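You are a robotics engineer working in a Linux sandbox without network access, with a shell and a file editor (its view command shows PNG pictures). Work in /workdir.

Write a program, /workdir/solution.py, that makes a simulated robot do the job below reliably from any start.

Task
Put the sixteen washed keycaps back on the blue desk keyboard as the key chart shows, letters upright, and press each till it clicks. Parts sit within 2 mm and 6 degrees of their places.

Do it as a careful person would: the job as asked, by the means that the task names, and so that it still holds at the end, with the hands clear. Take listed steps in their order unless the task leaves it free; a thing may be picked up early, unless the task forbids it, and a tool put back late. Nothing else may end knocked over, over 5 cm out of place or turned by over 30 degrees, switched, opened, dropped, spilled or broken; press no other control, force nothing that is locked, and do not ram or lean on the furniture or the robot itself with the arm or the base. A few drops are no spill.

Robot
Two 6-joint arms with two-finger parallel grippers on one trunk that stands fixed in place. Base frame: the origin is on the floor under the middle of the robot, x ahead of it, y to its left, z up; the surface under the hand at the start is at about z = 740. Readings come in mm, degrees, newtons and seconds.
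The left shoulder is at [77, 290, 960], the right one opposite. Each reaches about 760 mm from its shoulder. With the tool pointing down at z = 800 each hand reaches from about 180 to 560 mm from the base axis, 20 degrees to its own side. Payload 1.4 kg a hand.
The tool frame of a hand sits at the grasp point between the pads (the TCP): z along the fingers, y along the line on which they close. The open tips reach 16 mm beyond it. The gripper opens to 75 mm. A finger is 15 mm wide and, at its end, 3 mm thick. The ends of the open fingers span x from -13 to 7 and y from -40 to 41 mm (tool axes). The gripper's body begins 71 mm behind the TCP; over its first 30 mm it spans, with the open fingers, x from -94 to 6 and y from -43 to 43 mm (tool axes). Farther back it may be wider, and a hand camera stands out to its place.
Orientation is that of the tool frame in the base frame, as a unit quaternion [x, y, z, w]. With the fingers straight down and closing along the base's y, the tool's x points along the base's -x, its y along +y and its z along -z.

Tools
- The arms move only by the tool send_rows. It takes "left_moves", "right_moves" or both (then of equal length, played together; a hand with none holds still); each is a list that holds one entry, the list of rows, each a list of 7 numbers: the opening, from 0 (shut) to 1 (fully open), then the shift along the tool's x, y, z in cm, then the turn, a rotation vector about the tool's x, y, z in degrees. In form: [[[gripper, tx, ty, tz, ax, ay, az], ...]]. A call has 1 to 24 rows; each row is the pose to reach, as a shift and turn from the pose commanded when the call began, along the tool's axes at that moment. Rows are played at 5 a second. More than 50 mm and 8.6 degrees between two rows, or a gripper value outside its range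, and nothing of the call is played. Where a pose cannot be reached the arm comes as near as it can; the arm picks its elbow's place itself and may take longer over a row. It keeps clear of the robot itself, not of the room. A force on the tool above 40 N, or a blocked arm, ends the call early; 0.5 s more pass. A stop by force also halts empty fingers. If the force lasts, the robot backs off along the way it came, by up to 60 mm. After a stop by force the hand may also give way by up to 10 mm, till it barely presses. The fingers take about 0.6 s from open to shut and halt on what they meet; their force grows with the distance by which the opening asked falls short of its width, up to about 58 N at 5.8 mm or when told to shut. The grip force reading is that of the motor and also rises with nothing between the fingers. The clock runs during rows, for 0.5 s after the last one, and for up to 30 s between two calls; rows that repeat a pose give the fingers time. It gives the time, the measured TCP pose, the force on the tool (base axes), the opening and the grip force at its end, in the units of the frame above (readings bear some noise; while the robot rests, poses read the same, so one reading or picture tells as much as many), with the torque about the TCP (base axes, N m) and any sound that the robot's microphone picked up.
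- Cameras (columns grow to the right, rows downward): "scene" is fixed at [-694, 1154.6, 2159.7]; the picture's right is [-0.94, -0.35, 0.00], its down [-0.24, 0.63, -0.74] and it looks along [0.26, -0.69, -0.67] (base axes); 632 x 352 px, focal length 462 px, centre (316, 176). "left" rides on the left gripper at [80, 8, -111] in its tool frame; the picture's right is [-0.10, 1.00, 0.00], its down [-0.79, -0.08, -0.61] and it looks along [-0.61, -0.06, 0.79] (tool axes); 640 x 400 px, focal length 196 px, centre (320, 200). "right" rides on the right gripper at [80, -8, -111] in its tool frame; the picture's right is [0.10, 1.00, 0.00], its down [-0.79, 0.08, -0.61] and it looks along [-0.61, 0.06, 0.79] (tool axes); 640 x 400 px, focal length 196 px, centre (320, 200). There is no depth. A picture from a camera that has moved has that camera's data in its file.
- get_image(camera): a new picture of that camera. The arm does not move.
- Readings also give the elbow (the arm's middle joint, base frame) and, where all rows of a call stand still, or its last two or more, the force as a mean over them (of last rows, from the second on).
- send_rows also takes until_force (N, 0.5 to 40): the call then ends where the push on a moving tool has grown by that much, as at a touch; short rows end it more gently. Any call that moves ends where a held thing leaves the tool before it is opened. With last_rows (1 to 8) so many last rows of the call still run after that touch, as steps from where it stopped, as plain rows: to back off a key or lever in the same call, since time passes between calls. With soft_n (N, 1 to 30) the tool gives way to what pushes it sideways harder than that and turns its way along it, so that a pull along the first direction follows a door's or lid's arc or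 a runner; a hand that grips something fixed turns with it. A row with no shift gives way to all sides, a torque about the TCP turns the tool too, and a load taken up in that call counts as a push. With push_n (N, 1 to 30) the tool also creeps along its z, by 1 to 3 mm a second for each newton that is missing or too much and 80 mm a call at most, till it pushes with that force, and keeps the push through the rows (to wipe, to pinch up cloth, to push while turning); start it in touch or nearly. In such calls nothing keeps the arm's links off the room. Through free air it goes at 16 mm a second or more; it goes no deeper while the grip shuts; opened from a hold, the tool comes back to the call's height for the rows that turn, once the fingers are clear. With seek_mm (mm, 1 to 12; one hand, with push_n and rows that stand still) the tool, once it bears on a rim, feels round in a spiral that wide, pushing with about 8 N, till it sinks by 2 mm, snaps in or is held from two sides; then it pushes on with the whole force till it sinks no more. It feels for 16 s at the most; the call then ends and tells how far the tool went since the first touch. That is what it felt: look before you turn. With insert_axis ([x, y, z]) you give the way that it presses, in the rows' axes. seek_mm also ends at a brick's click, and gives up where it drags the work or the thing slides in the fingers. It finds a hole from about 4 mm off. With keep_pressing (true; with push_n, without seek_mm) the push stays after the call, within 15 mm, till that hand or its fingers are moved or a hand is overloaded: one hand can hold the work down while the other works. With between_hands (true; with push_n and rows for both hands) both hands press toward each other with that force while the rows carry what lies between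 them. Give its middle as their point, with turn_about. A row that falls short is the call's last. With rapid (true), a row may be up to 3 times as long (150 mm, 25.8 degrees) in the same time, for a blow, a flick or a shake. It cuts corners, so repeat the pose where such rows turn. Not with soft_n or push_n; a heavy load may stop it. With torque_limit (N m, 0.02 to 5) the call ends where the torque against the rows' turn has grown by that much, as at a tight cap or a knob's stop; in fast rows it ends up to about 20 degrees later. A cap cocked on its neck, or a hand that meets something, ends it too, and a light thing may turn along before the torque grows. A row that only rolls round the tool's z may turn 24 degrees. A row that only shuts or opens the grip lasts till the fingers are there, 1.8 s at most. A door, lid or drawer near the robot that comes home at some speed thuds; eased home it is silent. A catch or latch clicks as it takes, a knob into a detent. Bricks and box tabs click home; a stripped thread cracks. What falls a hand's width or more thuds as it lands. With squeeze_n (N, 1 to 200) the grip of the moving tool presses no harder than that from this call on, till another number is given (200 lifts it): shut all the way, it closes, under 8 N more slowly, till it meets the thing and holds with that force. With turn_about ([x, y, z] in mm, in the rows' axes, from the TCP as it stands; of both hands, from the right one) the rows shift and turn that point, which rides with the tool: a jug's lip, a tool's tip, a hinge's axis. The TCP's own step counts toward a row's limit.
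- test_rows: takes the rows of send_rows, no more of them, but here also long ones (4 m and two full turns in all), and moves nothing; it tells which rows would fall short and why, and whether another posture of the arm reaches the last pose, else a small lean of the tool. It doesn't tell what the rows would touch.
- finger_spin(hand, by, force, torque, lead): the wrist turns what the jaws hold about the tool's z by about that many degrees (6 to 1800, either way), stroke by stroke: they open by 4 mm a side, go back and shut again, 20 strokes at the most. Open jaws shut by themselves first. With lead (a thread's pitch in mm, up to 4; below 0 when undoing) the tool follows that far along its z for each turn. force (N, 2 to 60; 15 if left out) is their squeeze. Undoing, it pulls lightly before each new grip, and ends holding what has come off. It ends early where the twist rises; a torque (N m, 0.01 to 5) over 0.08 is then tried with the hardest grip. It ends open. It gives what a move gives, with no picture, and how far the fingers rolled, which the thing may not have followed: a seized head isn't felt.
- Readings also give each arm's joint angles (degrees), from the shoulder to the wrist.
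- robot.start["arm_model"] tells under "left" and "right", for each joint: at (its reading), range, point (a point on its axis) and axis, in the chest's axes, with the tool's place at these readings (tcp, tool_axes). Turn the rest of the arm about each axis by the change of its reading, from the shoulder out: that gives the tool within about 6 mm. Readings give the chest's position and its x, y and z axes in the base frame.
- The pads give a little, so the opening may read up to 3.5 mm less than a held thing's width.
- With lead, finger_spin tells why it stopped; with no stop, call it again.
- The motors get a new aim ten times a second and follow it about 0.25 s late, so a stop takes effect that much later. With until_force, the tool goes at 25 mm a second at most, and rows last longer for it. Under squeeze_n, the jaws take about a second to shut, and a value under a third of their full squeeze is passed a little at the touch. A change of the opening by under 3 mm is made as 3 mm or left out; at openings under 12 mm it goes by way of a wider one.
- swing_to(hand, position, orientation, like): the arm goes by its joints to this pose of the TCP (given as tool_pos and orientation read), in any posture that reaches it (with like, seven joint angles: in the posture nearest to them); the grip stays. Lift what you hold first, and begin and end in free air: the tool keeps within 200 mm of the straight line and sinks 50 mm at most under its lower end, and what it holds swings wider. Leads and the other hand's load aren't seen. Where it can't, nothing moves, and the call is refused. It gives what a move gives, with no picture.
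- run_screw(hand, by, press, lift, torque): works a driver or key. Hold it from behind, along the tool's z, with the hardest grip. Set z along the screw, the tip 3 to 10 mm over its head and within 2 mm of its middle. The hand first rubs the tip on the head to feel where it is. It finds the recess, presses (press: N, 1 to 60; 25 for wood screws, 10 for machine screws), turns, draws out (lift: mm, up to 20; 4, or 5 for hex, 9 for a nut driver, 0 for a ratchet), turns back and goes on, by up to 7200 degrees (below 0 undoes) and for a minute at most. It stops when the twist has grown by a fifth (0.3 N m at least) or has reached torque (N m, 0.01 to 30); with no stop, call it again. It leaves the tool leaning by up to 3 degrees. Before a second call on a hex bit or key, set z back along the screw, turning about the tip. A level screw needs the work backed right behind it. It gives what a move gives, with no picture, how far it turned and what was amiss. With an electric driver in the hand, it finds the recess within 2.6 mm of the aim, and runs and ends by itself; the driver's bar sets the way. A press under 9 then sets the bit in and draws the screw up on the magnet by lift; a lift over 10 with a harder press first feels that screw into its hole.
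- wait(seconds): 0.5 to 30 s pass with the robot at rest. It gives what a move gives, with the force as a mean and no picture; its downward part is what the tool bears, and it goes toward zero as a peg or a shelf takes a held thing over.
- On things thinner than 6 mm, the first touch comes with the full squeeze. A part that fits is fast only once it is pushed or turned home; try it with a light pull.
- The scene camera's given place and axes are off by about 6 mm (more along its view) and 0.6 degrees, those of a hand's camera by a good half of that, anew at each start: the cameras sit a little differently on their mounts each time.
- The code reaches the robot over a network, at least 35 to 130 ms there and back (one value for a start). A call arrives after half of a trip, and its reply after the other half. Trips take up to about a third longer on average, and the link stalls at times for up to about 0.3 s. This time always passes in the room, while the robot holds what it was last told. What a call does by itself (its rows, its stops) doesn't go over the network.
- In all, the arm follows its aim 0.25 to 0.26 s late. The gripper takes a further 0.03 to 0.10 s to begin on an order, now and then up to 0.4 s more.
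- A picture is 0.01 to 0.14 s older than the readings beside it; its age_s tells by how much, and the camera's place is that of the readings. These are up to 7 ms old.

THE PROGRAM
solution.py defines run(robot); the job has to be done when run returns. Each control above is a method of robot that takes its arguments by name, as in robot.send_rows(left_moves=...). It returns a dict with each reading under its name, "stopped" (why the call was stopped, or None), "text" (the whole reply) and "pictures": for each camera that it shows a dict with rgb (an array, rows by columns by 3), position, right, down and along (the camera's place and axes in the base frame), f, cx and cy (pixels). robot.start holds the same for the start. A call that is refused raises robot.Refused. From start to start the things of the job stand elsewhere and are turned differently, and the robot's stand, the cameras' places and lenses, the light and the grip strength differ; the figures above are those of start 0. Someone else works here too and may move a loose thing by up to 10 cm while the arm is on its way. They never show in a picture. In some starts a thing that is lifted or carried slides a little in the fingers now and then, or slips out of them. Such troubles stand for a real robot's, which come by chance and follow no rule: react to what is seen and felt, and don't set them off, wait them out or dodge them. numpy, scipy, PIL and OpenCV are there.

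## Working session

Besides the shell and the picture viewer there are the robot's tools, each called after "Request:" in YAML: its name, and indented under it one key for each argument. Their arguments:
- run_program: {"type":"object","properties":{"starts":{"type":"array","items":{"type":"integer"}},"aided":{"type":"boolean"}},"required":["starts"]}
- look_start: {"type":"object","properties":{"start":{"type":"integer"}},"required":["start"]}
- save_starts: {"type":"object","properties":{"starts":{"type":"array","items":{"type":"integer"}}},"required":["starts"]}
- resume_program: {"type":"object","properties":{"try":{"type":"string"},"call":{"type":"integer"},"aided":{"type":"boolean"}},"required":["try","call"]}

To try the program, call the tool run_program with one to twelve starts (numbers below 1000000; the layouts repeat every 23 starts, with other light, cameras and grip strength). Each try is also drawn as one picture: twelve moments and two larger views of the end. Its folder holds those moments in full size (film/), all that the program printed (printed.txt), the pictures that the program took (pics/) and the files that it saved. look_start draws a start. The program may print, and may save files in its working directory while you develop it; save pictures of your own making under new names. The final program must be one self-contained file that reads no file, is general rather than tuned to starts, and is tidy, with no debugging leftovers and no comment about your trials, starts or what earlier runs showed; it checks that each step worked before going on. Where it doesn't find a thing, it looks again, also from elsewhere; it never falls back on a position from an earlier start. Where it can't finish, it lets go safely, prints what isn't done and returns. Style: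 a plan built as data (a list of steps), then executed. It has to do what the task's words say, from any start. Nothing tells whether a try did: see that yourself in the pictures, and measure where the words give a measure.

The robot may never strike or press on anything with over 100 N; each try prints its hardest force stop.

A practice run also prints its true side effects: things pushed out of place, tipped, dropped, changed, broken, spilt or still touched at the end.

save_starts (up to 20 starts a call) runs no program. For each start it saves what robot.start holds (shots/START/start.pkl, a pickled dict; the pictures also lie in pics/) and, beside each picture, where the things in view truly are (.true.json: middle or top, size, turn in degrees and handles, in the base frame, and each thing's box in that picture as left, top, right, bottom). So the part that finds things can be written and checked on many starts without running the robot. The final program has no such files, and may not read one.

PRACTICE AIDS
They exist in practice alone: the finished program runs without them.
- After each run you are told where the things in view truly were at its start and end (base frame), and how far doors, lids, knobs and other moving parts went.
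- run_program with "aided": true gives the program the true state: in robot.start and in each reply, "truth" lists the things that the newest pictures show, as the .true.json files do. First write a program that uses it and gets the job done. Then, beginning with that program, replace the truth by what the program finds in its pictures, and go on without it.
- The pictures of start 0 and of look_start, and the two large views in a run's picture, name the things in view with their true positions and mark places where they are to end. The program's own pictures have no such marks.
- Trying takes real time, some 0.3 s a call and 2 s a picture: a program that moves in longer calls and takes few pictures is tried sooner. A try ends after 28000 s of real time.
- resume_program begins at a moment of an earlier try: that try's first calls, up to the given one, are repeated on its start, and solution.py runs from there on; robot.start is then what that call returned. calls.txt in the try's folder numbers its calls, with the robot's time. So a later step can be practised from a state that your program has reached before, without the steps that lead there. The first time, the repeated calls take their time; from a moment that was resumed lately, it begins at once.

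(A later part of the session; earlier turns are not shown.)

```bash
cd /workdir && wc -l src/*.py dev/*.py && cat src/p1_base.py
```

```text
  321 src/p1_base.py
  267 src/p2_vision.py
  178 src/p3_scene.py
  136 src/p4_arm.py
  157 src/p5_plan.py
  251 src/p6_job.py
   44 dev/base0.py
   80 dev/base1.py
    6 dev/build.py
   80 dev/debug.py
   25 dev/exp1.py
  166 dev/head.py
   15 dev/lay.py
    6 dev/load.py
   13 dev/off.py
   13 dev/strip.py
   61 dev/vis0.py
   22 dev/x1.py
    9 dev/x2.py
 1850 total
"""Put the sixteen washed keycaps back on the keyboard and press each till it clicks.

The hand cameras find the keyboard and read the loose caps. A Kalman filter learns from every
picture how far each arm truly lies from its readings. Each cap is gripped by two side faces,
carried low to its stem and pushed down till it clicks.

Units are mm, degrees and newtons; a pose is a 4 x 4 matrix. A hand's pose is that of its tip, the
middle of the fingers' ends. A cap's frame lies in its open base, x along the legend and z up.
"""
import base64
import itertools
import math
from collections import namedtuple

import cv2
import numpy as np
from scipy.ndimage import map_coordinates
from scipy.spatial.transform import Rotation
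from scipy.special import ndtr

# ---------------------------------------------------------------- the keyboard and its caps

TABLE = 740.0
KEY_TOPS = 766.0
KEY_PITCH = 19.05
BOARD_HALF = (149.0, 54.0)
CAP_HEIGHT = 11.0
CAP_TAPER = 2.3

CHART = (
    "Esc 1 2 3 4 5 6 7 8 9 0 - = Back:2",
    "Tab:1.5 Q W E R T Y U I O P [ ] \\:1.5",
    "Caps:1.75 A S D F G H J K L ; ' Enter:2.25",
    "Shift:2.25 Z X C V B N M , . / RShift:2.75",
    "Ctrl:1.25 Fn:1.25 Alt:1.25 Space:6.25 RAlt:1.25 RFn:1.25 Menu:1.25 RCtrl:1.25",
)
WASHED = "Space Tab Back Enter W R Y P D G K C B M 3 7".split()

# All legends as they lie on the keyboard: a one-bit PNG of SHEET_SCALE pixels a millimetre.
SHEET_SCALE = 3
SHEET_PNG = """
@SHEET@
"""

Key = namedtuple("Key", "name x y half colour legend")


def read_chart():
    """Each key's place on the keyboard, half length, colour and legend."""
    png = np.frombuffer(base64.b64decode(SHEET_PNG), np.uint8)
    sheet = cv2.imdecode(png, cv2.IMREAD_GRAYSCALE).astype(np.float32) / 255
    sheet = cv2.GaussianBlur(sheet, (0, 0), 0.45 * SHEET_SCALE)
    keys = {}
    for row, line in enumerate(CHART):
        left = -7.5
        for word in line.split():
            name, _, units = word.partition(":")
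            units = float(units or 1)
            x, y = (left + units / 2) * KEY_PITCH, (2 - row) * KEY_PITCH
            half = (units * KEY_PITCH - 1.05) / 2
            colour = "orange" if name in ("Esc", "Enter") else "cream" if units in (1, 6.25) else "grey"
            size = (2 * round(SHEET_SCALE * min(half - 3.5, 12.5)) + 1, 11 * SHEET_SCALE)
            centre = ((sheet.shape[1] - 1) / 2 + x * SHEET_SCALE, (sheet.shape[0] - 1) / 2 - y * SHEET_SCALE)
            legend = None if name == "Space" else cv2.getRectSubPix(sheet, size, centre)
            keys[name] = Key(name, x, y, half, colour, legend)
            left += units
    return keys


KEYS = read_chart()


class Trouble(Exception):
    """A step did not work."""


# ---------------------------------------------------------------- geometry

def nudge(v):
    """The pose of a shift v[:3] and a rotation vector v[3:]."""
    T = np.eye(4)
    T[:3, :3] = cv2.Rodrigues(np.radians(v[3:]))[0]
    T[:3, 3] = v[:3]
    return T


def shift(x=0.0, y=0.0, z=0.0):
    T = np.eye(4)
    T[:3, 3] = x, y, z
    return T


def turn(axis, angle):
    i, j = {"x": (1, 2), "y": (2, 0), "z": (0, 1)}[axis]
    c, s = math.cos(math.radians(angle)), math.sin(math.radians(angle))
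    T = np.eye(4)
    T[i, i], T[i, j], T[j, i], T[j, j] = c, -s, s, c
    return T


def level(x, y, z, yaw):
    return shift(x, y, z) @ turn("z", yaw)


def inverse(T):
    U = np.eye(4)
    U[:3, :3] = T[:3, :3].T
    U[:3, 3] = -T[:3, 3] @ T[:3, :3]
    return U


def apply(T, points):
    return np.asarray(points, float) @ T[:3, :3].T + T[:3, 3]


def between(A, B):
    """The shift and rotation vector that lead from pose A to pose B, in A's axes."""
    T = inverse(A) @ B
    return np.r_[T[:3, 3], np.degrees(cv2.Rodrigues(T[:3, :3])[0].ravel())]


def heading(T):
    return math.degrees(math.atan2(T[1, 0], T[0, 0]))


def length(v):
    return float(np.linalg.norm(v))


def box(xs, ys, zs):
    return np.array(list(itertools.product(xs, ys, zs)), float)


def cap_corners(key, margin=0.0):
    """The four corners of the cap's base, then those of its top."""
    ring = np.array([(-1, -1), (1, -1), (1, 1), (-1, 1)])
    base = np.array([key.half, 9.0]) + margin
    return np.r_[np.c_[ring * base, np.zeros(4)], np.c_[ring * (base - CAP_TAPER), np.full(4, CAP_HEIGHT)]]


def jacobian(function, x, step):
    value = function(x)
    columns = [(function(x + d) - value) / d.sum() for d in np.eye(len(x)) * step]
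    return value, np.array(columns).T


def robust_fit(residuals, spread, rounds=8):
    """The parameters, expected within `spread` of zero, that make the residuals small.

    The residuals are in units of their noise; large ones count less. Also gives their mean cost.
    """
    spread = np.asarray(spread, float)
    x = np.zeros(len(spread))
    for _ in range(rounds):
        r, J = jacobian(residuals, x, 0.03)
        weighted = J.T / (1 + (r / 2) ** 2)
        step = np.linalg.solve(weighted @ J + np.diag(spread ** -2), weighted @ r + x / spread ** 2)
        x -= step / max(1.0, np.abs(step[:3]).max() / 8)
        if np.abs(step).max() < 0.03:
            break
    return x, float(np.log1p((residuals(x) / 2) ** 2).mean())


# ---------------------------------------------------------------- the arms' kinematics

SIDES = {"left": 1, "right": -1}
DOWN = turn("y", 180)
TCP_TO_TIP = shift(2, 0, 16)
WRIST_TO_TIP = shift(44, 0, 166.3) @ TCP_TO_TIP
SHOULDER = {side: np.array([60.0, 300.0 * sign, 960.0]) for side, sign in SIDES.items()}
SHOULDER_OFFSET, UPPER_ARM, FOREARM, WRIST = 20.0, 264.0, math.hypot(245, 60), 74.0
STRAIGHT_ELBOW = math.degrees(math.atan2(60, 245))
JOINT_LOW = np.array([-148, -88, STRAIGHT_ELBOW, -88, 2, -118])
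JOINT_HIGH = np.array([173, 118, 175, 88, 178, 118])


def link_angles(q):
    """Upper arm and forearm from straight up, the wrist from straight down, in radians."""
    return math.radians(q[1]), math.radians(q[1] + q[2] - STRAIGHT_ELBOW), math.radians(q[1] + q[2] + q[3] - 180)


def forward(side, q):
    """The tip's pose at these six joint angles."""
    sign = SIDES[side]
    upper, fore, wrist = link_angles(q)
    out = SHOULDER_OFFSET + UPPER_ARM * math.sin(upper) + FOREARM * math.sin(fore) - WRIST * math.sin(wrist)
    up = UPPER_ARM * math.cos(upper) + FOREARM * math.cos(fore) - WRIST * math.cos(wrist)
    return (level(*SHOULDER[side], -sign * q[0]) @ shift(out, 0, up) @ turn("y", math.degrees(wrist))
            @ turn("x", sign * (q[4] - 90)) @ turn("z", sign * q[5]) @ DOWN @ WRIST_TO_TIP)


def backward(side, T):
    """The joint angles for this pose of the tip; out of reach, the elbow comes out straight."""
    sign = SIDES[side]
    x, y, z = T[:3, 3] - T[:3, :3] @ WRIST_TO_TIP[:3, 3] - SHOULDER[side]
    swing = math.degrees(math.atan2(y, x))
    M = turn("z", -swing) @ T @ DOWN
    wrist = math.atan2(M[0, 2], M[2, 2])
    out = math.hypot(x, y) - SHOULDER_OFFSET + WRIST * math.sin(wrist)
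    up = z + WRIST * math.cos(wrist)
    cosine = (out ** 2 + up ** 2 - UPPER_ARM ** 2 - FOREARM ** 2) / (2 * UPPER_ARM * FOREARM)
    bend = math.acos(max(-1.0, min(1.0, cosine)))
    upper = math.degrees(math.atan2(out, up) - math.atan2(FOREARM * math.sin(bend), UPPER_ARM + FOREARM * math.cos(bend)))
    elbow = math.degrees(bend) + STRAIGHT_ELBOW
    return np.array([-sign * swing, upper, elbow, math.degrees(wrist) + 180 - upper - elbow,
                     90 - sign * math.degrees(math.asin(max(-1.0, min(1.0, M[1, 2])))),
                     sign * math.degrees(math.atan2(M[1, 0], M[1, 1]))])


def joint_room(q):
    """Degrees to the nearest limit of a joint."""
    return float(min((q - JOINT_LOW).min(), (JOINT_HIGH - q).min()))


# ---------------------------------------------------------------- where arms and things truly are

class Estimate:
    """A Kalman filter over both arms' errors and the places of the keyboard and the caps.

    An arm's errors are its joints' offsets, their sag, a shift of its base, a shift of its hand, and
    a remainder that holds only near the present posture. A thing has x, y and a turn about z.
    """

    ARM_SPREAD = np.array([2, 2, 2, 2, 2, 2] + [1, 1, 1] + [6, 6, 6, 0.2, 0.2, 0.2]
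                          + [1, 1, 1, 0.4, 0.4, 0.4] + [0.8, 0.8, 0.8, 0.15, 0.15, 0.15])
    REMAINDER = slice(21, 27)

    def __init__(self):
        sizes = dict.fromkeys(SIDES, len(self.ARM_SPREAD)) | dict.fromkeys(["keyboard", *WASHED], 3)
        ends = np.cumsum(list(sizes.values()))
        self.index = {name: np.arange(end - size, end) for (name, size), end in zip(sizes.items(), ends)}
        self.x = np.zeros(ends[-1])
        self.P = np.diag(np.r_[self.ARM_SPREAD, self.ARM_SPREAD, np.ones(3 + 3 * len(WASHED))] ** 2)
        self.placed = {}
        self.posture = {}

    @staticmethod
    def joint_errors(q, errors):
        upper, fore, wrist = map(math.sin, link_angles(q))
        return errors[:6] + np.r_[0, errors[6:9] * (upper + fore - 1.2, fore - 0.8, -2 * wrist), 0, 0]

    def tip(self, side, q, errors=None):
        """Where the tip truly is at these joint readings."""
        e = self.x[self.index[side]] if errors is None else errors
        return nudge(e[9:15]) @ forward(side, q + self.joint_errors(q, e)) @ nudge(e[15:21] + e[self.REMAINDER])

    def joints(self, side, T):
        """The joint readings at which the tip truly is at this pose."""
        e = self.x[self.index[side]]
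        q = backward(side, inverse(nudge(e[9:15])) @ T @ inverse(nudge(e[15:21] + e[self.REMAINDER])))
        return q - self.joint_errors(q - e[:6], e)

    def pose(self, name, offset=None):
        x, y, yaw = self.x[self.index[name]] if offset is None else offset
        T = turn("z", yaw) @ self.placed[name]
        T[:3, 3] = self.placed[name][:3, 3] + (x, y, 0)
        return T

    def put(self, name, T, spread=30.0):
        """Forget where the thing was; it is now at about this pose."""
        i = self.index[name]
        self.placed[name] = T
        self.x[i] = self.P[i, :] = self.P[:, i] = 0
        self.loosen(name, spread)

    def loosen(self, name, spread):
        i = self.index[name]
        self.P[i, i] += np.array([1, 1, 0.25]) * spread ** 2

    def moved(self, side, q):
        """The remainder of an arm's error fades as its posture changes."""
        keep = 0.98 * math.exp(-length(q - self.posture.get(side, q)) / 40)
        i = self.index[side][self.REMAINDER]
        self.x[i] *= keep
        self.P[i, :] *= keep
        self.P[:, i] *= keep
        self.P[i, i] += (1 - keep ** 2) * self.ARM_SPREAD[self.REMAINDER] ** 2
        self.posture[side] = q

    def update(self, index, residuals, gate=math.inf):
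        """Take in residuals, in units of their noise, unless they surprise by more than `gate`."""
        before = x = self.x[index]
        for _ in range(4):
            r, J = jacobian(residuals, x, 0.01)
            innovation = J @ (x - before) - r
            cross = self.P[:, index] @ J.T
            S = J @ cross[index] + np.eye(len(r))
            weights = np.linalg.solve(S, innovation)
            x = before + cross[index] @ weights
        if (x - before) @ J.T @ weights > gate:
            return False
        self.x += cross @ weights
        self.P -= cross @ np.linalg.solve(S, cross.T)
        self.P = (self.P + self.P.T) / 2
        return True

    def feel(self, side, q, point, height):
        """Take in that this point of the hand is at this height."""
        self.update(self.index[side], lambda e: (apply(self.tip(side, q, e), [point])[:, 2] - height) / 0.6, gate=30)

    def see(self, picture, name, rough, points, pixels, noise):
        """Take in that these points of a thing show at these pixels.

        If that cannot be where the thing was, it has been moved to about the pose `rough`.
        """
        def residuals(x):
            camera = self.tip(picture.side, picture.q, x[:-3]) @ picture.mount
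            return (picture.project(inverse(camera) @ self.pose(name, x[-3:]), points) - pixels).ravel() / noise

        index = np.r_[self.index[picture.side], self.index[name]]
        if name in self.placed:
            change = between(self.pose(name), rough)
            if length(change[:3]) < 70 and length(change[3:]) < 20 and self.update(index, residuals, gate=30):
                return True
        kept = self.x.copy(), self.P.copy(), dict(self.placed)
        self.put(name, rough)
        if self.update(index, residuals, gate=60):
            return True
        self.x, self.P, self.placed = kept
        return False
```

```bash
cd /workdir && cat src/p2_vision.py
```

```text
# ---------------------------------------------------------------- pictures

# A finger's end and a generous hull of the whole finger, in the tip's axes with y from its pad.
FINGER_END = np.array([(5, 0, 0), (5, 2.6, 0), (-6, 0, 0), (-6, 2.6, 0),
                       (5, 0, -20), (5, 6.3, -20), (-20, 0, -20), (-20, 6.3, -20)], float)
FINGER_HULL = np.r_[FINGER_END, box((5, -70), (0, 32), (-75,))]
GRIPPER_IN_PICTURE = np.array([(220, 272), (440, 255), (448, 345), (410, 400), (245, 400), (220, 350)])
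CAP_FACES = ((4, 5, 6, 7), (0, 1, 5, 4), (1, 2, 6, 5), (2, 3, 7, 6), (3, 0, 4, 7), (3, 2, 1, 0))


def cover(corners, pixels, blur):
    """How much of each pixel the convex hull of the corners covers."""
    a = corners[cv2.convexHull(corners.astype(np.float32), returnPoints=False)[:, 0]]
    edges = np.roll(a, -1, 0) - a
    normals = np.c_[-edges[:, 1], edges[:, 0]] / np.maximum(np.linalg.norm(edges, axis=1), 1e-9)[:, None]
    return ndtr((pixels @ normals.T - (a * normals).sum(1)) / blur).prod(1)


class Picture:
    """A hand camera's picture with the posture and the opening at which it was taken."""

    def __init__(self, data, side, q, opening, mount):
        self.side, self.q, self.opening, self.mount = side, q, opening, mount
        self.f, self.centre = data["f"], np.array([data["cx"], data["cy"]]) - 0.5
        self.rgb = np.asarray(data["rgb"], np.float32)
        self.grey = cv2.cvtColor(self.rgb, cv2.COLOR_RGB2GRAY)
        red, cyan = self.rgb[..., 0], self.rgb[..., 1:].mean(2)
        table = (red < 0.7 * cyan) & (cyan > 25)
        table_red = np.median(red[table] / cyan[table]) if table.any() else 0.45
        self.table_level = float(np.median(cyan[table])) if table.any() else 70.0
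        self.warmth = red - np.float32(table_red) * cyan  # nil on the table, in light or shade

    def warm(self):
        """A mask of the pixels that are not of the table's colour."""
        return (cv2.GaussianBlur(self.warmth, (0, 0), 0.8) > 0.17 * self.table_level).astype(np.uint8)

    def project(self, T, points):
        """The pixels of points given in a frame whose pose in the camera's frame is T."""
        p = apply(T, points)
        return p[..., :2] / np.maximum(p[..., 2:], 1.0) * self.f + self.centre

    def homography(self, T):
        """From x, y in the frame T to pixels."""
        K = np.array([[self.f, 0, self.centre[0]], [0, self.f, self.centre[1]], [0, 0, 1]])
        return K @ T[:3, [0, 1, 3]]

    def on_plane(self, T, pixels):
        """Where pixels lie in the x, y plane of the frame T."""
        p = np.c_[pixels, np.ones(len(pixels))] @ np.linalg.inv(self.homography(T)).T
        return p[:, :2] / np.maximum(p[:, 2:], 1e-6)

    def rectify(self, image, T, half, scale):
        """The x, y plane of the frame T as seen from above, to `half` from its origin."""
        w, h = (2 * round(extent * scale) + 1 for extent in half)
        grid = np.array([[1, 0, (1 - w) / 2], [0, -1, (h - 1) / 2], [0, 0, scale]])
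        return cv2.warpPerspective(image, self.homography(T) @ grid, (w, h),
                                   flags=cv2.INTER_CUBIC | cv2.WARP_INVERSE_MAP)

    def sharpness(self, T):
        """Pixels a millimetre at the origin of T, in the direction in which there are fewest."""
        p = self.project(T, [(0, 0, 0), (1, 0, 0), (0, 1, 0)])
        return np.linalg.svd(p[1:] - p[0], compute_uv=False)[1] if T[2, 3] > 20 else 0.0

    def finger(self, shape, sign, mount=None):
        points = (shape + (0, self.opening / 2, 0)) * (1, sign, 1)
        return self.project(inverse(self.mount if mount is None else mount), points)

    def outline(self, T, corners):
        """A mask of the convex hull of these corners."""
        mask = np.zeros(self.grey.shape, np.uint8)
        if apply(T, corners)[:, 2].max() > 20:
            hull = cv2.convexHull(np.clip(self.project(T, corners) * 8, -1e6, 1e6).round().astype(np.int32))
            cv2.fillConvexPoly(mask, hull, 1, shift=3)
        return mask

    def open_view(self, margin=2):
        """A mask of the pixels that the hand does not hide."""
        hand = np.zeros(self.grey.shape, np.uint8)
        cv2.fillConvexPoly(hand, GRIPPER_IN_PICTURE, 1)
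        for shape, sign in itertools.product((FINGER_END, FINGER_HULL[4:]), (1, -1)):
            cv2.fillConvexPoly(hand, cv2.convexHull(self.finger(shape, sign).round().astype(np.int32)), 1)
        hand[[0, -1], :] = hand[:, [0, -1]] = 1
        return 1 - grow(hand, margin)


def grow(mask, pixels):
    return cv2.dilate(mask, cv2.getStructuringElement(cv2.MORPH_ELLIPSE, (2 * pixels + 1,) * 2))


def pixels_of(mask):
    v, u = np.nonzero(mask)
    return np.c_[u, v]


def fit_mount(pictures):
    """The camera's pose at the tip, from the fingers' outlines against the table, or None."""
    def misfit(picture, sign, pixels, values, mount, blur):
        finger = cover(picture.finger(FINGER_END, sign, mount), pixels, blur)
        layers = np.c_[finger, (1 - finger)[:, None] * np.c_[np.ones(len(pixels)), pixels - pixels.mean(0)]]
        return (values - layers @ np.linalg.lstsq(layers, values, rcond=None)[0]) / 0.05

    def window(picture, sign, mount):
        u, v = picture.finger(FINGER_END, sign, mount)[:2].mean(0).round().astype(int)
        red, cyan = picture.rgb[..., 0], picture.rgb[..., 1:].mean(2)
        grey = np.median(cyan[330:390, 290:350]) / np.median(red[330:390, 290:350])
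        pixels = box(range(u - 12, u + 13), range(v - 8, v + 15), (0,))[:, :2].astype(int)
        values = (cyan - grey * red)[pixels[:, 1], pixels[:, 0]]  # nil on the grey fingers
        return picture, sign, pixels, values / max(np.percentile(values, 70), 5.0)

    mount = pictures[0].mount
    fingers = list(itertools.product(pictures, (1, -1)))
    for blur, worst in ((3.0, math.inf), (1.4, 0.3), (1.4, 0.25)):
        windows = [window(picture, sign, mount) for picture, sign in fingers]
        x, _ = robust_fit(lambda x: np.concatenate([misfit(*w, shift(*x) @ mount, blur) for w in windows]), [5] * 3)
        mount = shift(*x) @ mount
        fingers = [w[:2] for w in windows if np.log1p((misfit(*w, mount, 1.4) / 2) ** 2).mean() < worst]
        places = [sign * picture.opening / 2 for picture, sign in fingers]
        if len(places) < 4 or np.ptp(places) < 55:
            return None
    return mount


# ---------------------------------------------------------------- seeing the keyboard

def keyboard_guesses(picture, camera, missing):
    """Poses at which a rough drawing of the keyboard matches the picture, best first."""
    scale, half = 0.25, (480, 480)
    drawing = np.zeros((141, 329), np.float32)
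    drawing[16:125, 15:314] = 0.15
    for key in KEYS.values():
        if key.name not in missing:
            u, v = round(164 + key.x), round(70 - key.y)
            drawing[v - 8:v + 9, u - int(key.half) + 1:u + int(key.half)] = 0.4 if key.colour == "grey" else 1.0
    drawing = cv2.resize(cv2.GaussianBlur(drawing, (0, 0), 4), None, fx=scale, fy=scale, interpolation=cv2.INTER_AREA)
    warmth = cv2.GaussianBlur(picture.warmth * picture.open_view(), (0, 0), 1.5) / picture.table_level
    found = []
    for yaw in range(0, 360, 4):
        frame = level(400, 0, KEY_TOPS, yaw)
        view = picture.rectify(warmth, inverse(camera) @ frame, half, scale)
        noise = np.float32(np.indices(view.shape).sum(0) % 2 * 0.1)  # keeps blank regions from matching
        _, score, _, (u, v) = cv2.minMaxLoc(cv2.matchTemplate(view + noise, drawing, cv2.TM_CCOEFF_NORMED))
        x, y = (np.array([u, v]) + (np.array(drawing.shape) - view.shape)[::-1] / 2) / scale
        found.append((score, frame @ shift(x, -y)))
    guesses = []
    for score, T in sorted(found, key=lambda f: -f[0]):
        if score > 0.45 and all(length(between(T, other)) > 25 for other in guesses):
            guesses.append(T)
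    return guesses[:4]


def match_legend(view, key):
    """How well the key's legend matches within a rectified view, and how far from its middle."""
    legend = -key.legend if key.colour == "cream" else key.legend
    scores = cv2.matchTemplate(view, legend, cv2.TM_CCOEFF_NORMED)
    _, best, _, (u, v) = cv2.minMaxLoc(scores)
    if not (0 < u < scores.shape[1] - 1 and 0 < v < scores.shape[0] - 1):
        return 0.0, np.zeros(2)

    def peak(a, b, c):
        return (a - c) / min(2 * (a - 2 * b + c), -1e-6)

    x = u + peak(*scores[v, u - 1:u + 2]) - (scores.shape[1] - 1) / 2
    y = v + peak(*scores[v - 1:v + 2, u]) - (scores.shape[0] - 1) / 2
    return best, np.array([x, -y]) / SHEET_SCALE


def find_legend(picture, top, key, reach):
    """Look for the legend within `reach` of the middle of the frame `top`."""
    half = np.array(key.legend.shape[::-1]) // 2 / SHEET_SCALE + reach
    return match_legend(picture.rectify(picture.grey, top, half, SHEET_SCALE), key)


def locate_keyboard(picture, T, missing, hidden, reach):
    """Match the keys' legends near the keyboard's pose T in the camera's frame.

    Gives the keys' middles and their pixels, or None.
    """
    visible = 1 - grow(1 - picture.open_view(), 6) & 1 - hidden
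    for reach, slack in ((reach, 0.25 * reach), (3.5, 0.8), (2.0, 0.5)):
        points, found, tried = [], [], 0
        for key in KEYS.values():
            top = T @ shift(key.x, key.y)
            u, v = picture.project(top, (0, 0, 0)).round().astype(int)
            if (key.legend is None or key.name in missing or not (0 <= u < visible.shape[1] and 0 <= v < visible.shape[0])
                    or not visible[v, u] or picture.sharpness(top) < 0.55):
                continue
            score, offset = find_legend(picture, top, key, reach)
            tried += 1
            if score > 0.7:
                points.append((key.x, key.y, 0))
                found.append((key.x + offset[0], key.y + offset[1], 0))
        if len(points) < 5:
            return None
        points, found = np.array(points), np.array(found)
        _, agree = cv2.estimateAffine2D(points[:, :2].copy(), found[:, :2].copy(), ransacReprojThreshold=slack)
        agree = agree.ravel() > 0
        if agree.sum() < max(5, 0.3 * len(points)):
            return None
        points, pixels = points[agree], picture.project(T, found[agree])
        x, _ = robust_fit(lambda x: (picture.project(T @ nudge(x), points) - pixels).ravel() / 0.25, [20] * 3 + [3] * 3)
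        T = T @ nudge(x)
    good = np.linalg.norm(picture.project(T, points) - pixels, axis=1) < 0.6
    return (points[good], pixels[good]) if good.sum() >= max(5, 0.65 * tried) else None


# ---------------------------------------------------------------- seeing the caps

def cap_layers(picture, key, T, pixels, legend):
    """What share of each pixel the background, each visible face and the print of a cap have."""
    corners, eye = cap_corners(key, 0.1), inverse(T)[:3, 3]
    uv = picture.project(T, corners)
    faces = np.zeros((len(pixels), 8))
    for i, face in enumerate(CAP_FACES):
        a, b, c = corners[list(face[:3])]
        if np.cross(b - a, c - b) @ (eye - a) > 0:
            faces[:, i] = cover(uv[list(face)], pixels, 0.9)
    whole = cover(uv, pixels, 0.9)
    faces *= (whole / np.maximum(faces.sum(1), 1e-9))[:, None]
    if eye[2] > CAP_HEIGHT and key.legend is not None:
        x, y = picture.on_plane(T @ shift(z=CAP_HEIGHT), pixels).T * SHEET_SCALE
        if legend:
            h, w = key.legend.shape
            faces[:, 6] = map_coordinates(key.legend, [(h - 1) / 2 - y, (w - 1) / 2 + x], order=1)
        else:
            faces[:, 6] = ndtr(key.half - 5.5 - np.abs(x) / SHEET_SCALE) * ndtr(3.5 - np.abs(y) / SHEET_SCALE)
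    elif eye[2] < 0:
        faces[:, 6] = cover(picture.project(T, cap_corners(key, -1.3)[:4]), pixels, 0.9)
    faces[:, 7] = 1 - whole
    return faces


def fit_cap(picture, key, T, mask, freedom, legend=True, rounds=8):
    """Fit a cap's shape to the masked pixels, from its pose T in the camera's frame: cost and pose.

    Each row of `freedom` is a shift and turn in the cap's axes by which it may well differ from T.
    """
    pixels = pixels_of(mask)
    if len(pixels) < 20:
        return math.inf, T
    values = picture.warmth[pixels[:, 1], pixels[:, 0]].astype(float)
    brightest = max(np.percentile(values, 90), 10.0)
    values /= brightest
    usual = np.array([1, 0.6, 0.6, 0.6, 0.6, 0.6, 0, 0])
    trust = np.diag([0.5, 2, 2, 2, 2, 2, 0.1, 300])
    noise = math.hypot(0.06, 2.5 / brightest)
    spread = np.linalg.norm(freedom, axis=1)
    ways = np.asarray(freedom) / spread[:, None]

    def residuals(x):
        layers = cap_layers(picture, key, T @ nudge(x @ ways), pixels, legend)
        shades = np.linalg.solve(layers.T @ layers + trust, layers.T @ values + trust @ usual)
        return (values - layers @ shades) / noise

    x, cost = robust_fit(residuals, spread, rounds)
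    return cost, T @ nudge(x @ ways)


def read_cap(picture, T, keys):
    """Which of these keys an upright cap is and how it is turned: (score, key, pose), best first."""
    readings = []
    for key in keys:
        for yaw in range(0, 360, 90 if key.half < 10 else 180):
            pose = T @ turn("z", yaw)
            readings.append((find_legend(picture, pose @ shift(z=CAP_HEIGHT), key, 1.3)[0], key, pose))
    return sorted(readings, key=lambda r: -r[0])
```

```bash
cd /workdir && cat src/p3_scene.py src/p4_arm.py
```

```text
# ---------------------------------------------------------------- what the pictures have shown

WORK_AREA = ((140, 740), (-500, 500))
MAP_FRAME, MAP_HALF, MAP_SCALE = shift(440, 0, TABLE), (400, 600), 0.2
BOARD_BOX = box((-BOARD_HALF[0], BOARD_HALF[0]), (-BOARD_HALF[1], BOARD_HALF[1]), (TABLE - KEY_TOPS, -8))
KEYS_BOX = box((-141, 141), (-46, 46), (0,))

Blob = namedtuple("Blob", "place size mask")


def on_table(key, T):
    """The same pose, raised or lowered till the cap touches the table."""
    return shift(z=TABLE - apply(T, cap_corners(key))[:, 2].min()) @ T


def middle(T):
    """The middle of a cap with this pose."""
    return apply(T, (0, 0, CAP_HEIGHT / 2))


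def upright(T):
    return T[2, 2] > 0.9


class Scene:
    """The keyboard, the caps that lie on the table, bare table, and spots where something unread lies."""

    def __init__(self):
        self.estimate = Estimate()
        self.has_keyboard = False
        self.seated = set()
        self.lying = set()
        self.unread = []
        self.bare = np.zeros([2 * round(half * MAP_SCALE) + 1 for half in MAP_HALF[::-1]], bool)

    def pose(self, name):
        return self.estimate.pose(name)

    def slot(self, key):
        """The cap's pose when it is home."""
        return self.pose("keyboard") @ shift(key.x, key.y, -CAP_HEIGHT)

    def camera(self, picture):
        return self.estimate.tip(picture.side, picture.q) @ picture.mount

    def in_camera(self, picture, T):
        return inverse(self.camera(picture)) @ T

    def is_bare(self, points):
        """Whether the table under each point has been seen bare."""
        x, y = (points[:, :2] - MAP_FRAME[:2, 3]).T * MAP_SCALE
        rows, columns = self.bare.shape
        return self.bare[np.clip(np.rint(rows // 2 - y), 0, rows - 1).astype(int),
                         np.clip(np.rint(columns // 2 + x), 0, columns - 1).astype(int)]

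    def see_keyboard(self, picture, search=False, hidden=0):
        """Fix the keyboard from its legends; with `search`, wherever in the picture it may be."""
        missing = set(WASHED) - self.seated

        def guesses():
            if self.has_keyboard:
                yield self.pose("keyboard"), False
            if search:
                yield from ((T, True) for T in keyboard_guesses(picture, self.camera(picture), missing))

        for T, anew in guesses():
            match = locate_keyboard(picture, self.in_camera(picture, T), missing, hidden, 12 if anew else 8)
            if match and (not anew or len(match[0]) >= 10) and self.estimate.see(picture, "keyboard", T, *match, 0.3):
                self.has_keyboard = True
                return True
        return False

    def table_view(self, picture):
        """A mask of the pixels that neither the hand nor the keyboard hides."""
        board = picture.outline(self.in_camera(picture, self.pose("keyboard")), np.r_[BOARD_BOX, KEYS_BOX])
        return picture.open_view() & 1 - grow(board, 2)

    def map_table(self, picture):
        """Note where the picture shows the table bare, and where it shows something on it."""
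        frame = self.in_camera(picture, MAP_FRAME)
        view, warm = self.table_view(picture), grow(picture.warm(), 1)
        y, x = np.indices(self.bare.shape) / MAP_SCALE
        near = np.hypot(x - MAP_HALF[0] - inverse(frame)[0, 3], MAP_HALF[1] - y - inverse(frame)[1, 3])
        seen = (picture.rectify(view, frame, MAP_HALF, MAP_SCALE) > 0) & (near < 1.3 * inverse(frame)[2, 3])
        self.bare[seen] = picture.rectify(warm, frame, MAP_HALF, MAP_SCALE)[seen] == 0

    def blobs(self, picture):
        """Patches of a cap's size that are not of the table's colour."""
        view = self.table_view(picture)
        warm = picture.warm() & view
        count, labels, stats, _ = cv2.connectedComponentsWithStats(warm)
        plane = self.in_camera(picture, shift(z=TABLE + CAP_HEIGHT / 2))
        for i in range(1, count):
            if not 15 < stats[i, cv2.CC_STAT_AREA] < 9000:
                continue
            mask = (labels == i).astype(np.uint8)
            place, sides, _ = cv2.minAreaRect(picture.on_plane(plane, pixels_of(mask)).astype(np.float32))
            if 9 < min(sides) < 55 and max(sides) < 150 and all(a < p < b for p, (a, b) in zip(place, WORK_AREA)):
                yield Blob(np.array(place), max(sides), grow(mask, 4) & view & (1 - grow(warm - mask, 1)))

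    def fit_resting(self, picture, key, T, mask, legend=True, rounds=8):
        """Fit a cap that keeps the same face on the table: cost and pose, both poses in the camera."""
        up = self.camera(picture)[2, :3] @ T[:3, :3]
        freedom = [(3, 0, 0, 0, 0, 0), (0, 3, 0, 0, 0, 0), (0, 0, 3, 0, 0, 0), (0, 0, 0, *(20 * up))]
        return fit_cap(picture, key, T, mask, freedom, legend, rounds)

    def fit_blob(self, picture, blob, key, rest, turns):
        """Fit the cap, tilted as `rest` and turned by about one of `turns`, to the blob."""
        def start(yaw):
            T = on_table(key, turn("z", yaw) @ rest)
            return self.in_camera(picture, shift(*(blob.place - middle(T)[:2])) @ T)

        starts = [self.fit_resting(picture, key, start(yaw), blob.mask, False, 0) for yaw in turns]
        return self.fit_resting(picture, key, min(starts, key=lambda fit: fit[0])[1], blob.mask, False)

    def read_blob(self, picture, blob):
        """The upright cap that this blob is and its pose in the camera, or None."""
        fits = []
        for half in {KEYS[name].half for name in WASHED}:
            keys = [KEYS[name] for name in WASHED if KEYS[name].half == half]
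            if -4 < blob.size - 2 * half < 16:
                turns = range(0, 90, 15) if half < 10 else range(0, 180, 10 if half < 30 else 4)
                fits.append((*self.fit_blob(picture, blob, keys[0], np.eye(4), turns), keys))
        for cost, T, keys in sorted(fits, key=lambda f: f[0]):
            if cost > 0.5:
                break
            if keys[0].legend is None:
                return keys[0], T
            (best, key, T), (second, _, _) = read_cap(picture, T, keys)[:2]
            if best > 0.75 and 1 - second > 1.5 * (1 - best):
                return key, T
        return None

    def see_cap(self, picture, key, T, mask):
        """Fix a cap on the table, given its rough pose in the camera."""
        cost, T = self.fit_resting(picture, key, T, mask)
        if cost > 0.6:
            return False
        seen = self.camera(picture) @ T
        if key.name in self.lying and key.legend is None and seen[:3, 0] @ self.pose(key.name)[:3, 0] < 0:
            T, seen = T @ turn("z", 180), seen @ turn("z", 180)
        points = cap_corners(key)[:4] * 0.4 + (0, 0, CAP_HEIGHT / 2)
        if not self.estimate.see(picture, key.name, on_table(key, seen), points, picture.project(T, points), 0.5):
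            return False
        self.lying.add(key.name)
        return True

    def legible(self, picture, place):
        return picture.sharpness(self.in_camera(picture, shift(*place, TABLE + CAP_HEIGHT))) > 0.72

    def see_table(self, picture):
        """Read the caps that show well enough, and note the other blobs."""
        self.map_table(picture)
        for blob in self.blobs(picture):
            reading = self.read_blob(picture, blob) if self.legible(picture, blob.place) else None
            if reading and reading[0].name not in self.seated and self.see_cap(picture, *reading, blob.mask):
                continue
            if all(length(blob.place - spot) > 20 for spot in self.unread):
                self.unread.append(blob.place)
        self.unread = [spot for spot in self.unread
                       if all(length(spot - middle(self.pose(name))[:2]) > 20 for name in self.lying)]

    def track_cap(self, picture, key, read):
        """Fix a cap that should still be near its known place; with `read`, check its legend if it shows."""
        T = self.pose(key.name)
        for blob in self.blobs(picture):
            if length(blob.place - middle(T)[:2]) > 14 + key.half / 2:
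                continue
            if read and upright(T) and self.legible(picture, blob.place):
                reading = self.read_blob(picture, blob)
                if reading and reading[0].name not in self.seated:
                    return self.see_cap(picture, *reading, blob.mask) and reading[0].name == key.name
                if key.half < 10:
                    return False
            return self.see_cap(picture, key, self.in_camera(picture, T), blob.mask)
        return False


# ---------------------------------------------------------------- moving an arm

FULL_OPENING = 75.0
STIFFNESS = np.array([80, 80, 80, 15, 10, 10])  # N m a radian
DITHER = np.array([0.35, 1.0, -0.8, 0.8, 0.6, 0.5])  # about each joint's play under friction


class Lost(Trouble):
    """The cap is no longer between the fingers."""


def pose_from(rotation, position):
    T = np.eye(4)
    T[:3, :3], T[:3, 3] = rotation.as_matrix(), position
    return T


class Arm:
    """One arm with its gripper and camera."""

    def __init__(self, robot, side, estimate):
        self.robot, self.side, self.estimate = robot, side, estimate
        self.command = self.read(robot.start)
        self.asked_opening = self.opening
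        self.droop = np.zeros(3)
        self.clicked = False
        self.parked = False
        data = robot.start["pictures"][side]
        axes = Rotation.from_matrix(np.array([data["right"], data["down"], data["along"]]).T)
        self.mount = inverse(self.command) @ pose_from(axes, data["position"])

    def read(self, reply):
        tcp = pose_from(Rotation.from_quat(reply[f"{self.side}_orientation"]), reply[f"{self.side}_tool_pos"])
        self.q = backward(self.side, tcp @ TCP_TO_TIP)
        self.opening = reply[f"{self.side}_opening"]
        self.estimate.moved(self.side, self.q)
        return tcp @ TCP_TO_TIP

    def tip(self):
        return self.estimate.tip(self.side, self.q)

    def look(self):
        data = self.robot.get_image(camera=self.side)["pictures"][self.side]
        return Picture(data, self.side, self.q, self.opening, self.mount)

    def rows(self, postures):
        """The rows that lead from the commanded pose through these joint angles."""
        start = self.command @ inverse(TCP_TO_TIP)
        steps = (between(start, forward(self.side, q) @ inverse(TCP_TO_TIP)) for q in postures)
        grip = min(self.asked_opening / FULL_OPENING, 1.0)
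        return {f"{self.side}_moves": [[[grip, *map(float, v[:3] / 10), *map(float, v[3:])] for v in steps]]}

    def play(self, postures, **options):
        """Pass through these joint angles, with rows between those that lie far apart."""
        path, last = [], backward(self.side, self.command)
        for q in postures:
            step = between(forward(self.side, last), forward(self.side, q))
            count = math.ceil(max(length(step[:3]) / 42, length(step[3:]) / 7.5, np.abs(q - last).max() / 12, 1))
            path += [last + (q - last) * (i + 1) / count for i in range(count)]
            last = q
        self.parked = False
        for i in range(0, len(path), 20):
            part = path[i:i + 20]
            try:
                reply = self.robot.send_rows(**self.rows(part), **options)
            except self.robot.Refused as refusal:
                raise Trouble(f"a move was refused: {refusal}") from refusal
            measured, text = self.read(reply), reply["text"]
            self.clicked |= "snap" in text or "click" in text
            short = reply["stopped"] or "out of reach" in text
            self.command = measured if short else forward(self.side, part[-1])
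            if "left the tool" in text:
                raise Lost("it slipped from the fingers")
            if short:
                raise Trouble(reply["stopped"] or "the arm could not go there")

    def set_opening(self, opening, **options):
        self.asked_opening = opening
        self.play([backward(self.side, self.command)] * 3, **options)

    def aim(self, T):
        """The joint angles to command for the tip to come to this pose."""
        return np.clip(self.estimate.joints(self.side, shift(*-self.droop) @ T), JOINT_LOW + 2, JOINT_HIGH - 1)

    def aimed(self, q):
        """The pose to which the tip comes when these joint angles are commanded."""
        return shift(*self.droop) @ self.estimate.tip(self.side, q)

    def route(self, T, height, step=40.0):
        """Joint angles that lead up to `height`, over, and down to the pose T."""
        def raised(pose):
            return shift(z=max(0.0, height - pose[2, 3])) @ pose

        def straight(A, B):
            count = math.ceil(length(B[:3, 3] - A[:3, 3]) / step)
            return [self.aim(shift(*(A[:3, 3] - B[:3, 3]) * (1 - (i + 1) / count)) @ B) for i in range(count)]

        start = self.aimed(backward(self.side, self.command))
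        first, last = self.aim(raised(start)), self.aim(raised(T))
        span = between(raised(start), raised(T))
        count = math.ceil(max(length(span[:3]) / step, np.abs(last - first).max() / 7, 1))
        over = []
        for i in range(1, count + 1):
            q = first + (last - first) * i / count
            pose = self.aimed(q)
            wanted = raised(start)[2, 3] + (raised(T)[2, 3] - raised(start)[2, 3]) * i / count
            levelled = self.aim(shift(z=wanted - pose[2, 3]) @ pose)
            over.append(levelled if joint_room(levelled) > 3 else q)
        return straight(start, raised(start)) + over + straight(raised(T), T)

    def travel(self, T, height, step=40.0):
        self.play(self.route(T, height, step))

    def shake(self, q, amplitude=1.6, **options):
        """Command these joint angles with a fading dither, so that friction does not hold the joints back."""
        swings = [q + DITHER * (-1) ** i * a for i, a in enumerate(np.linspace(amplitude, 0.2, 12))]
        self.play([q, *swings, q], **options)

    def settle(self, T, tolerance=0.6, tries=4, point=(0, 0, 0)):
        """Bring a point of the hand to where it is at pose T; tell whether it got there."""
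        for _ in range(tries):
            self.shake(self.aim(T))
            miss = apply(self.tip(), point) - apply(T, point)
            self.droop = np.clip(self.droop + miss * (0.8 if length(miss) > 2.5 else 0.4), -10, 10)
            if length(miss * (1, 1, 0.6)) < tolerance:
                return True
        return False

    def push(self, T, force, **options):
        """Push straight down on what holds the tip at pose T."""
        q = self.aim(T)
        _, J = jacobian(lambda angles: forward(self.side, angles)[2:3, 3], q, 0.01)
        give = -force * J[0] * math.degrees(1) ** 2 / 1000 / STIFFNESS
        self.shake(q + give, 1.2, **options)
```

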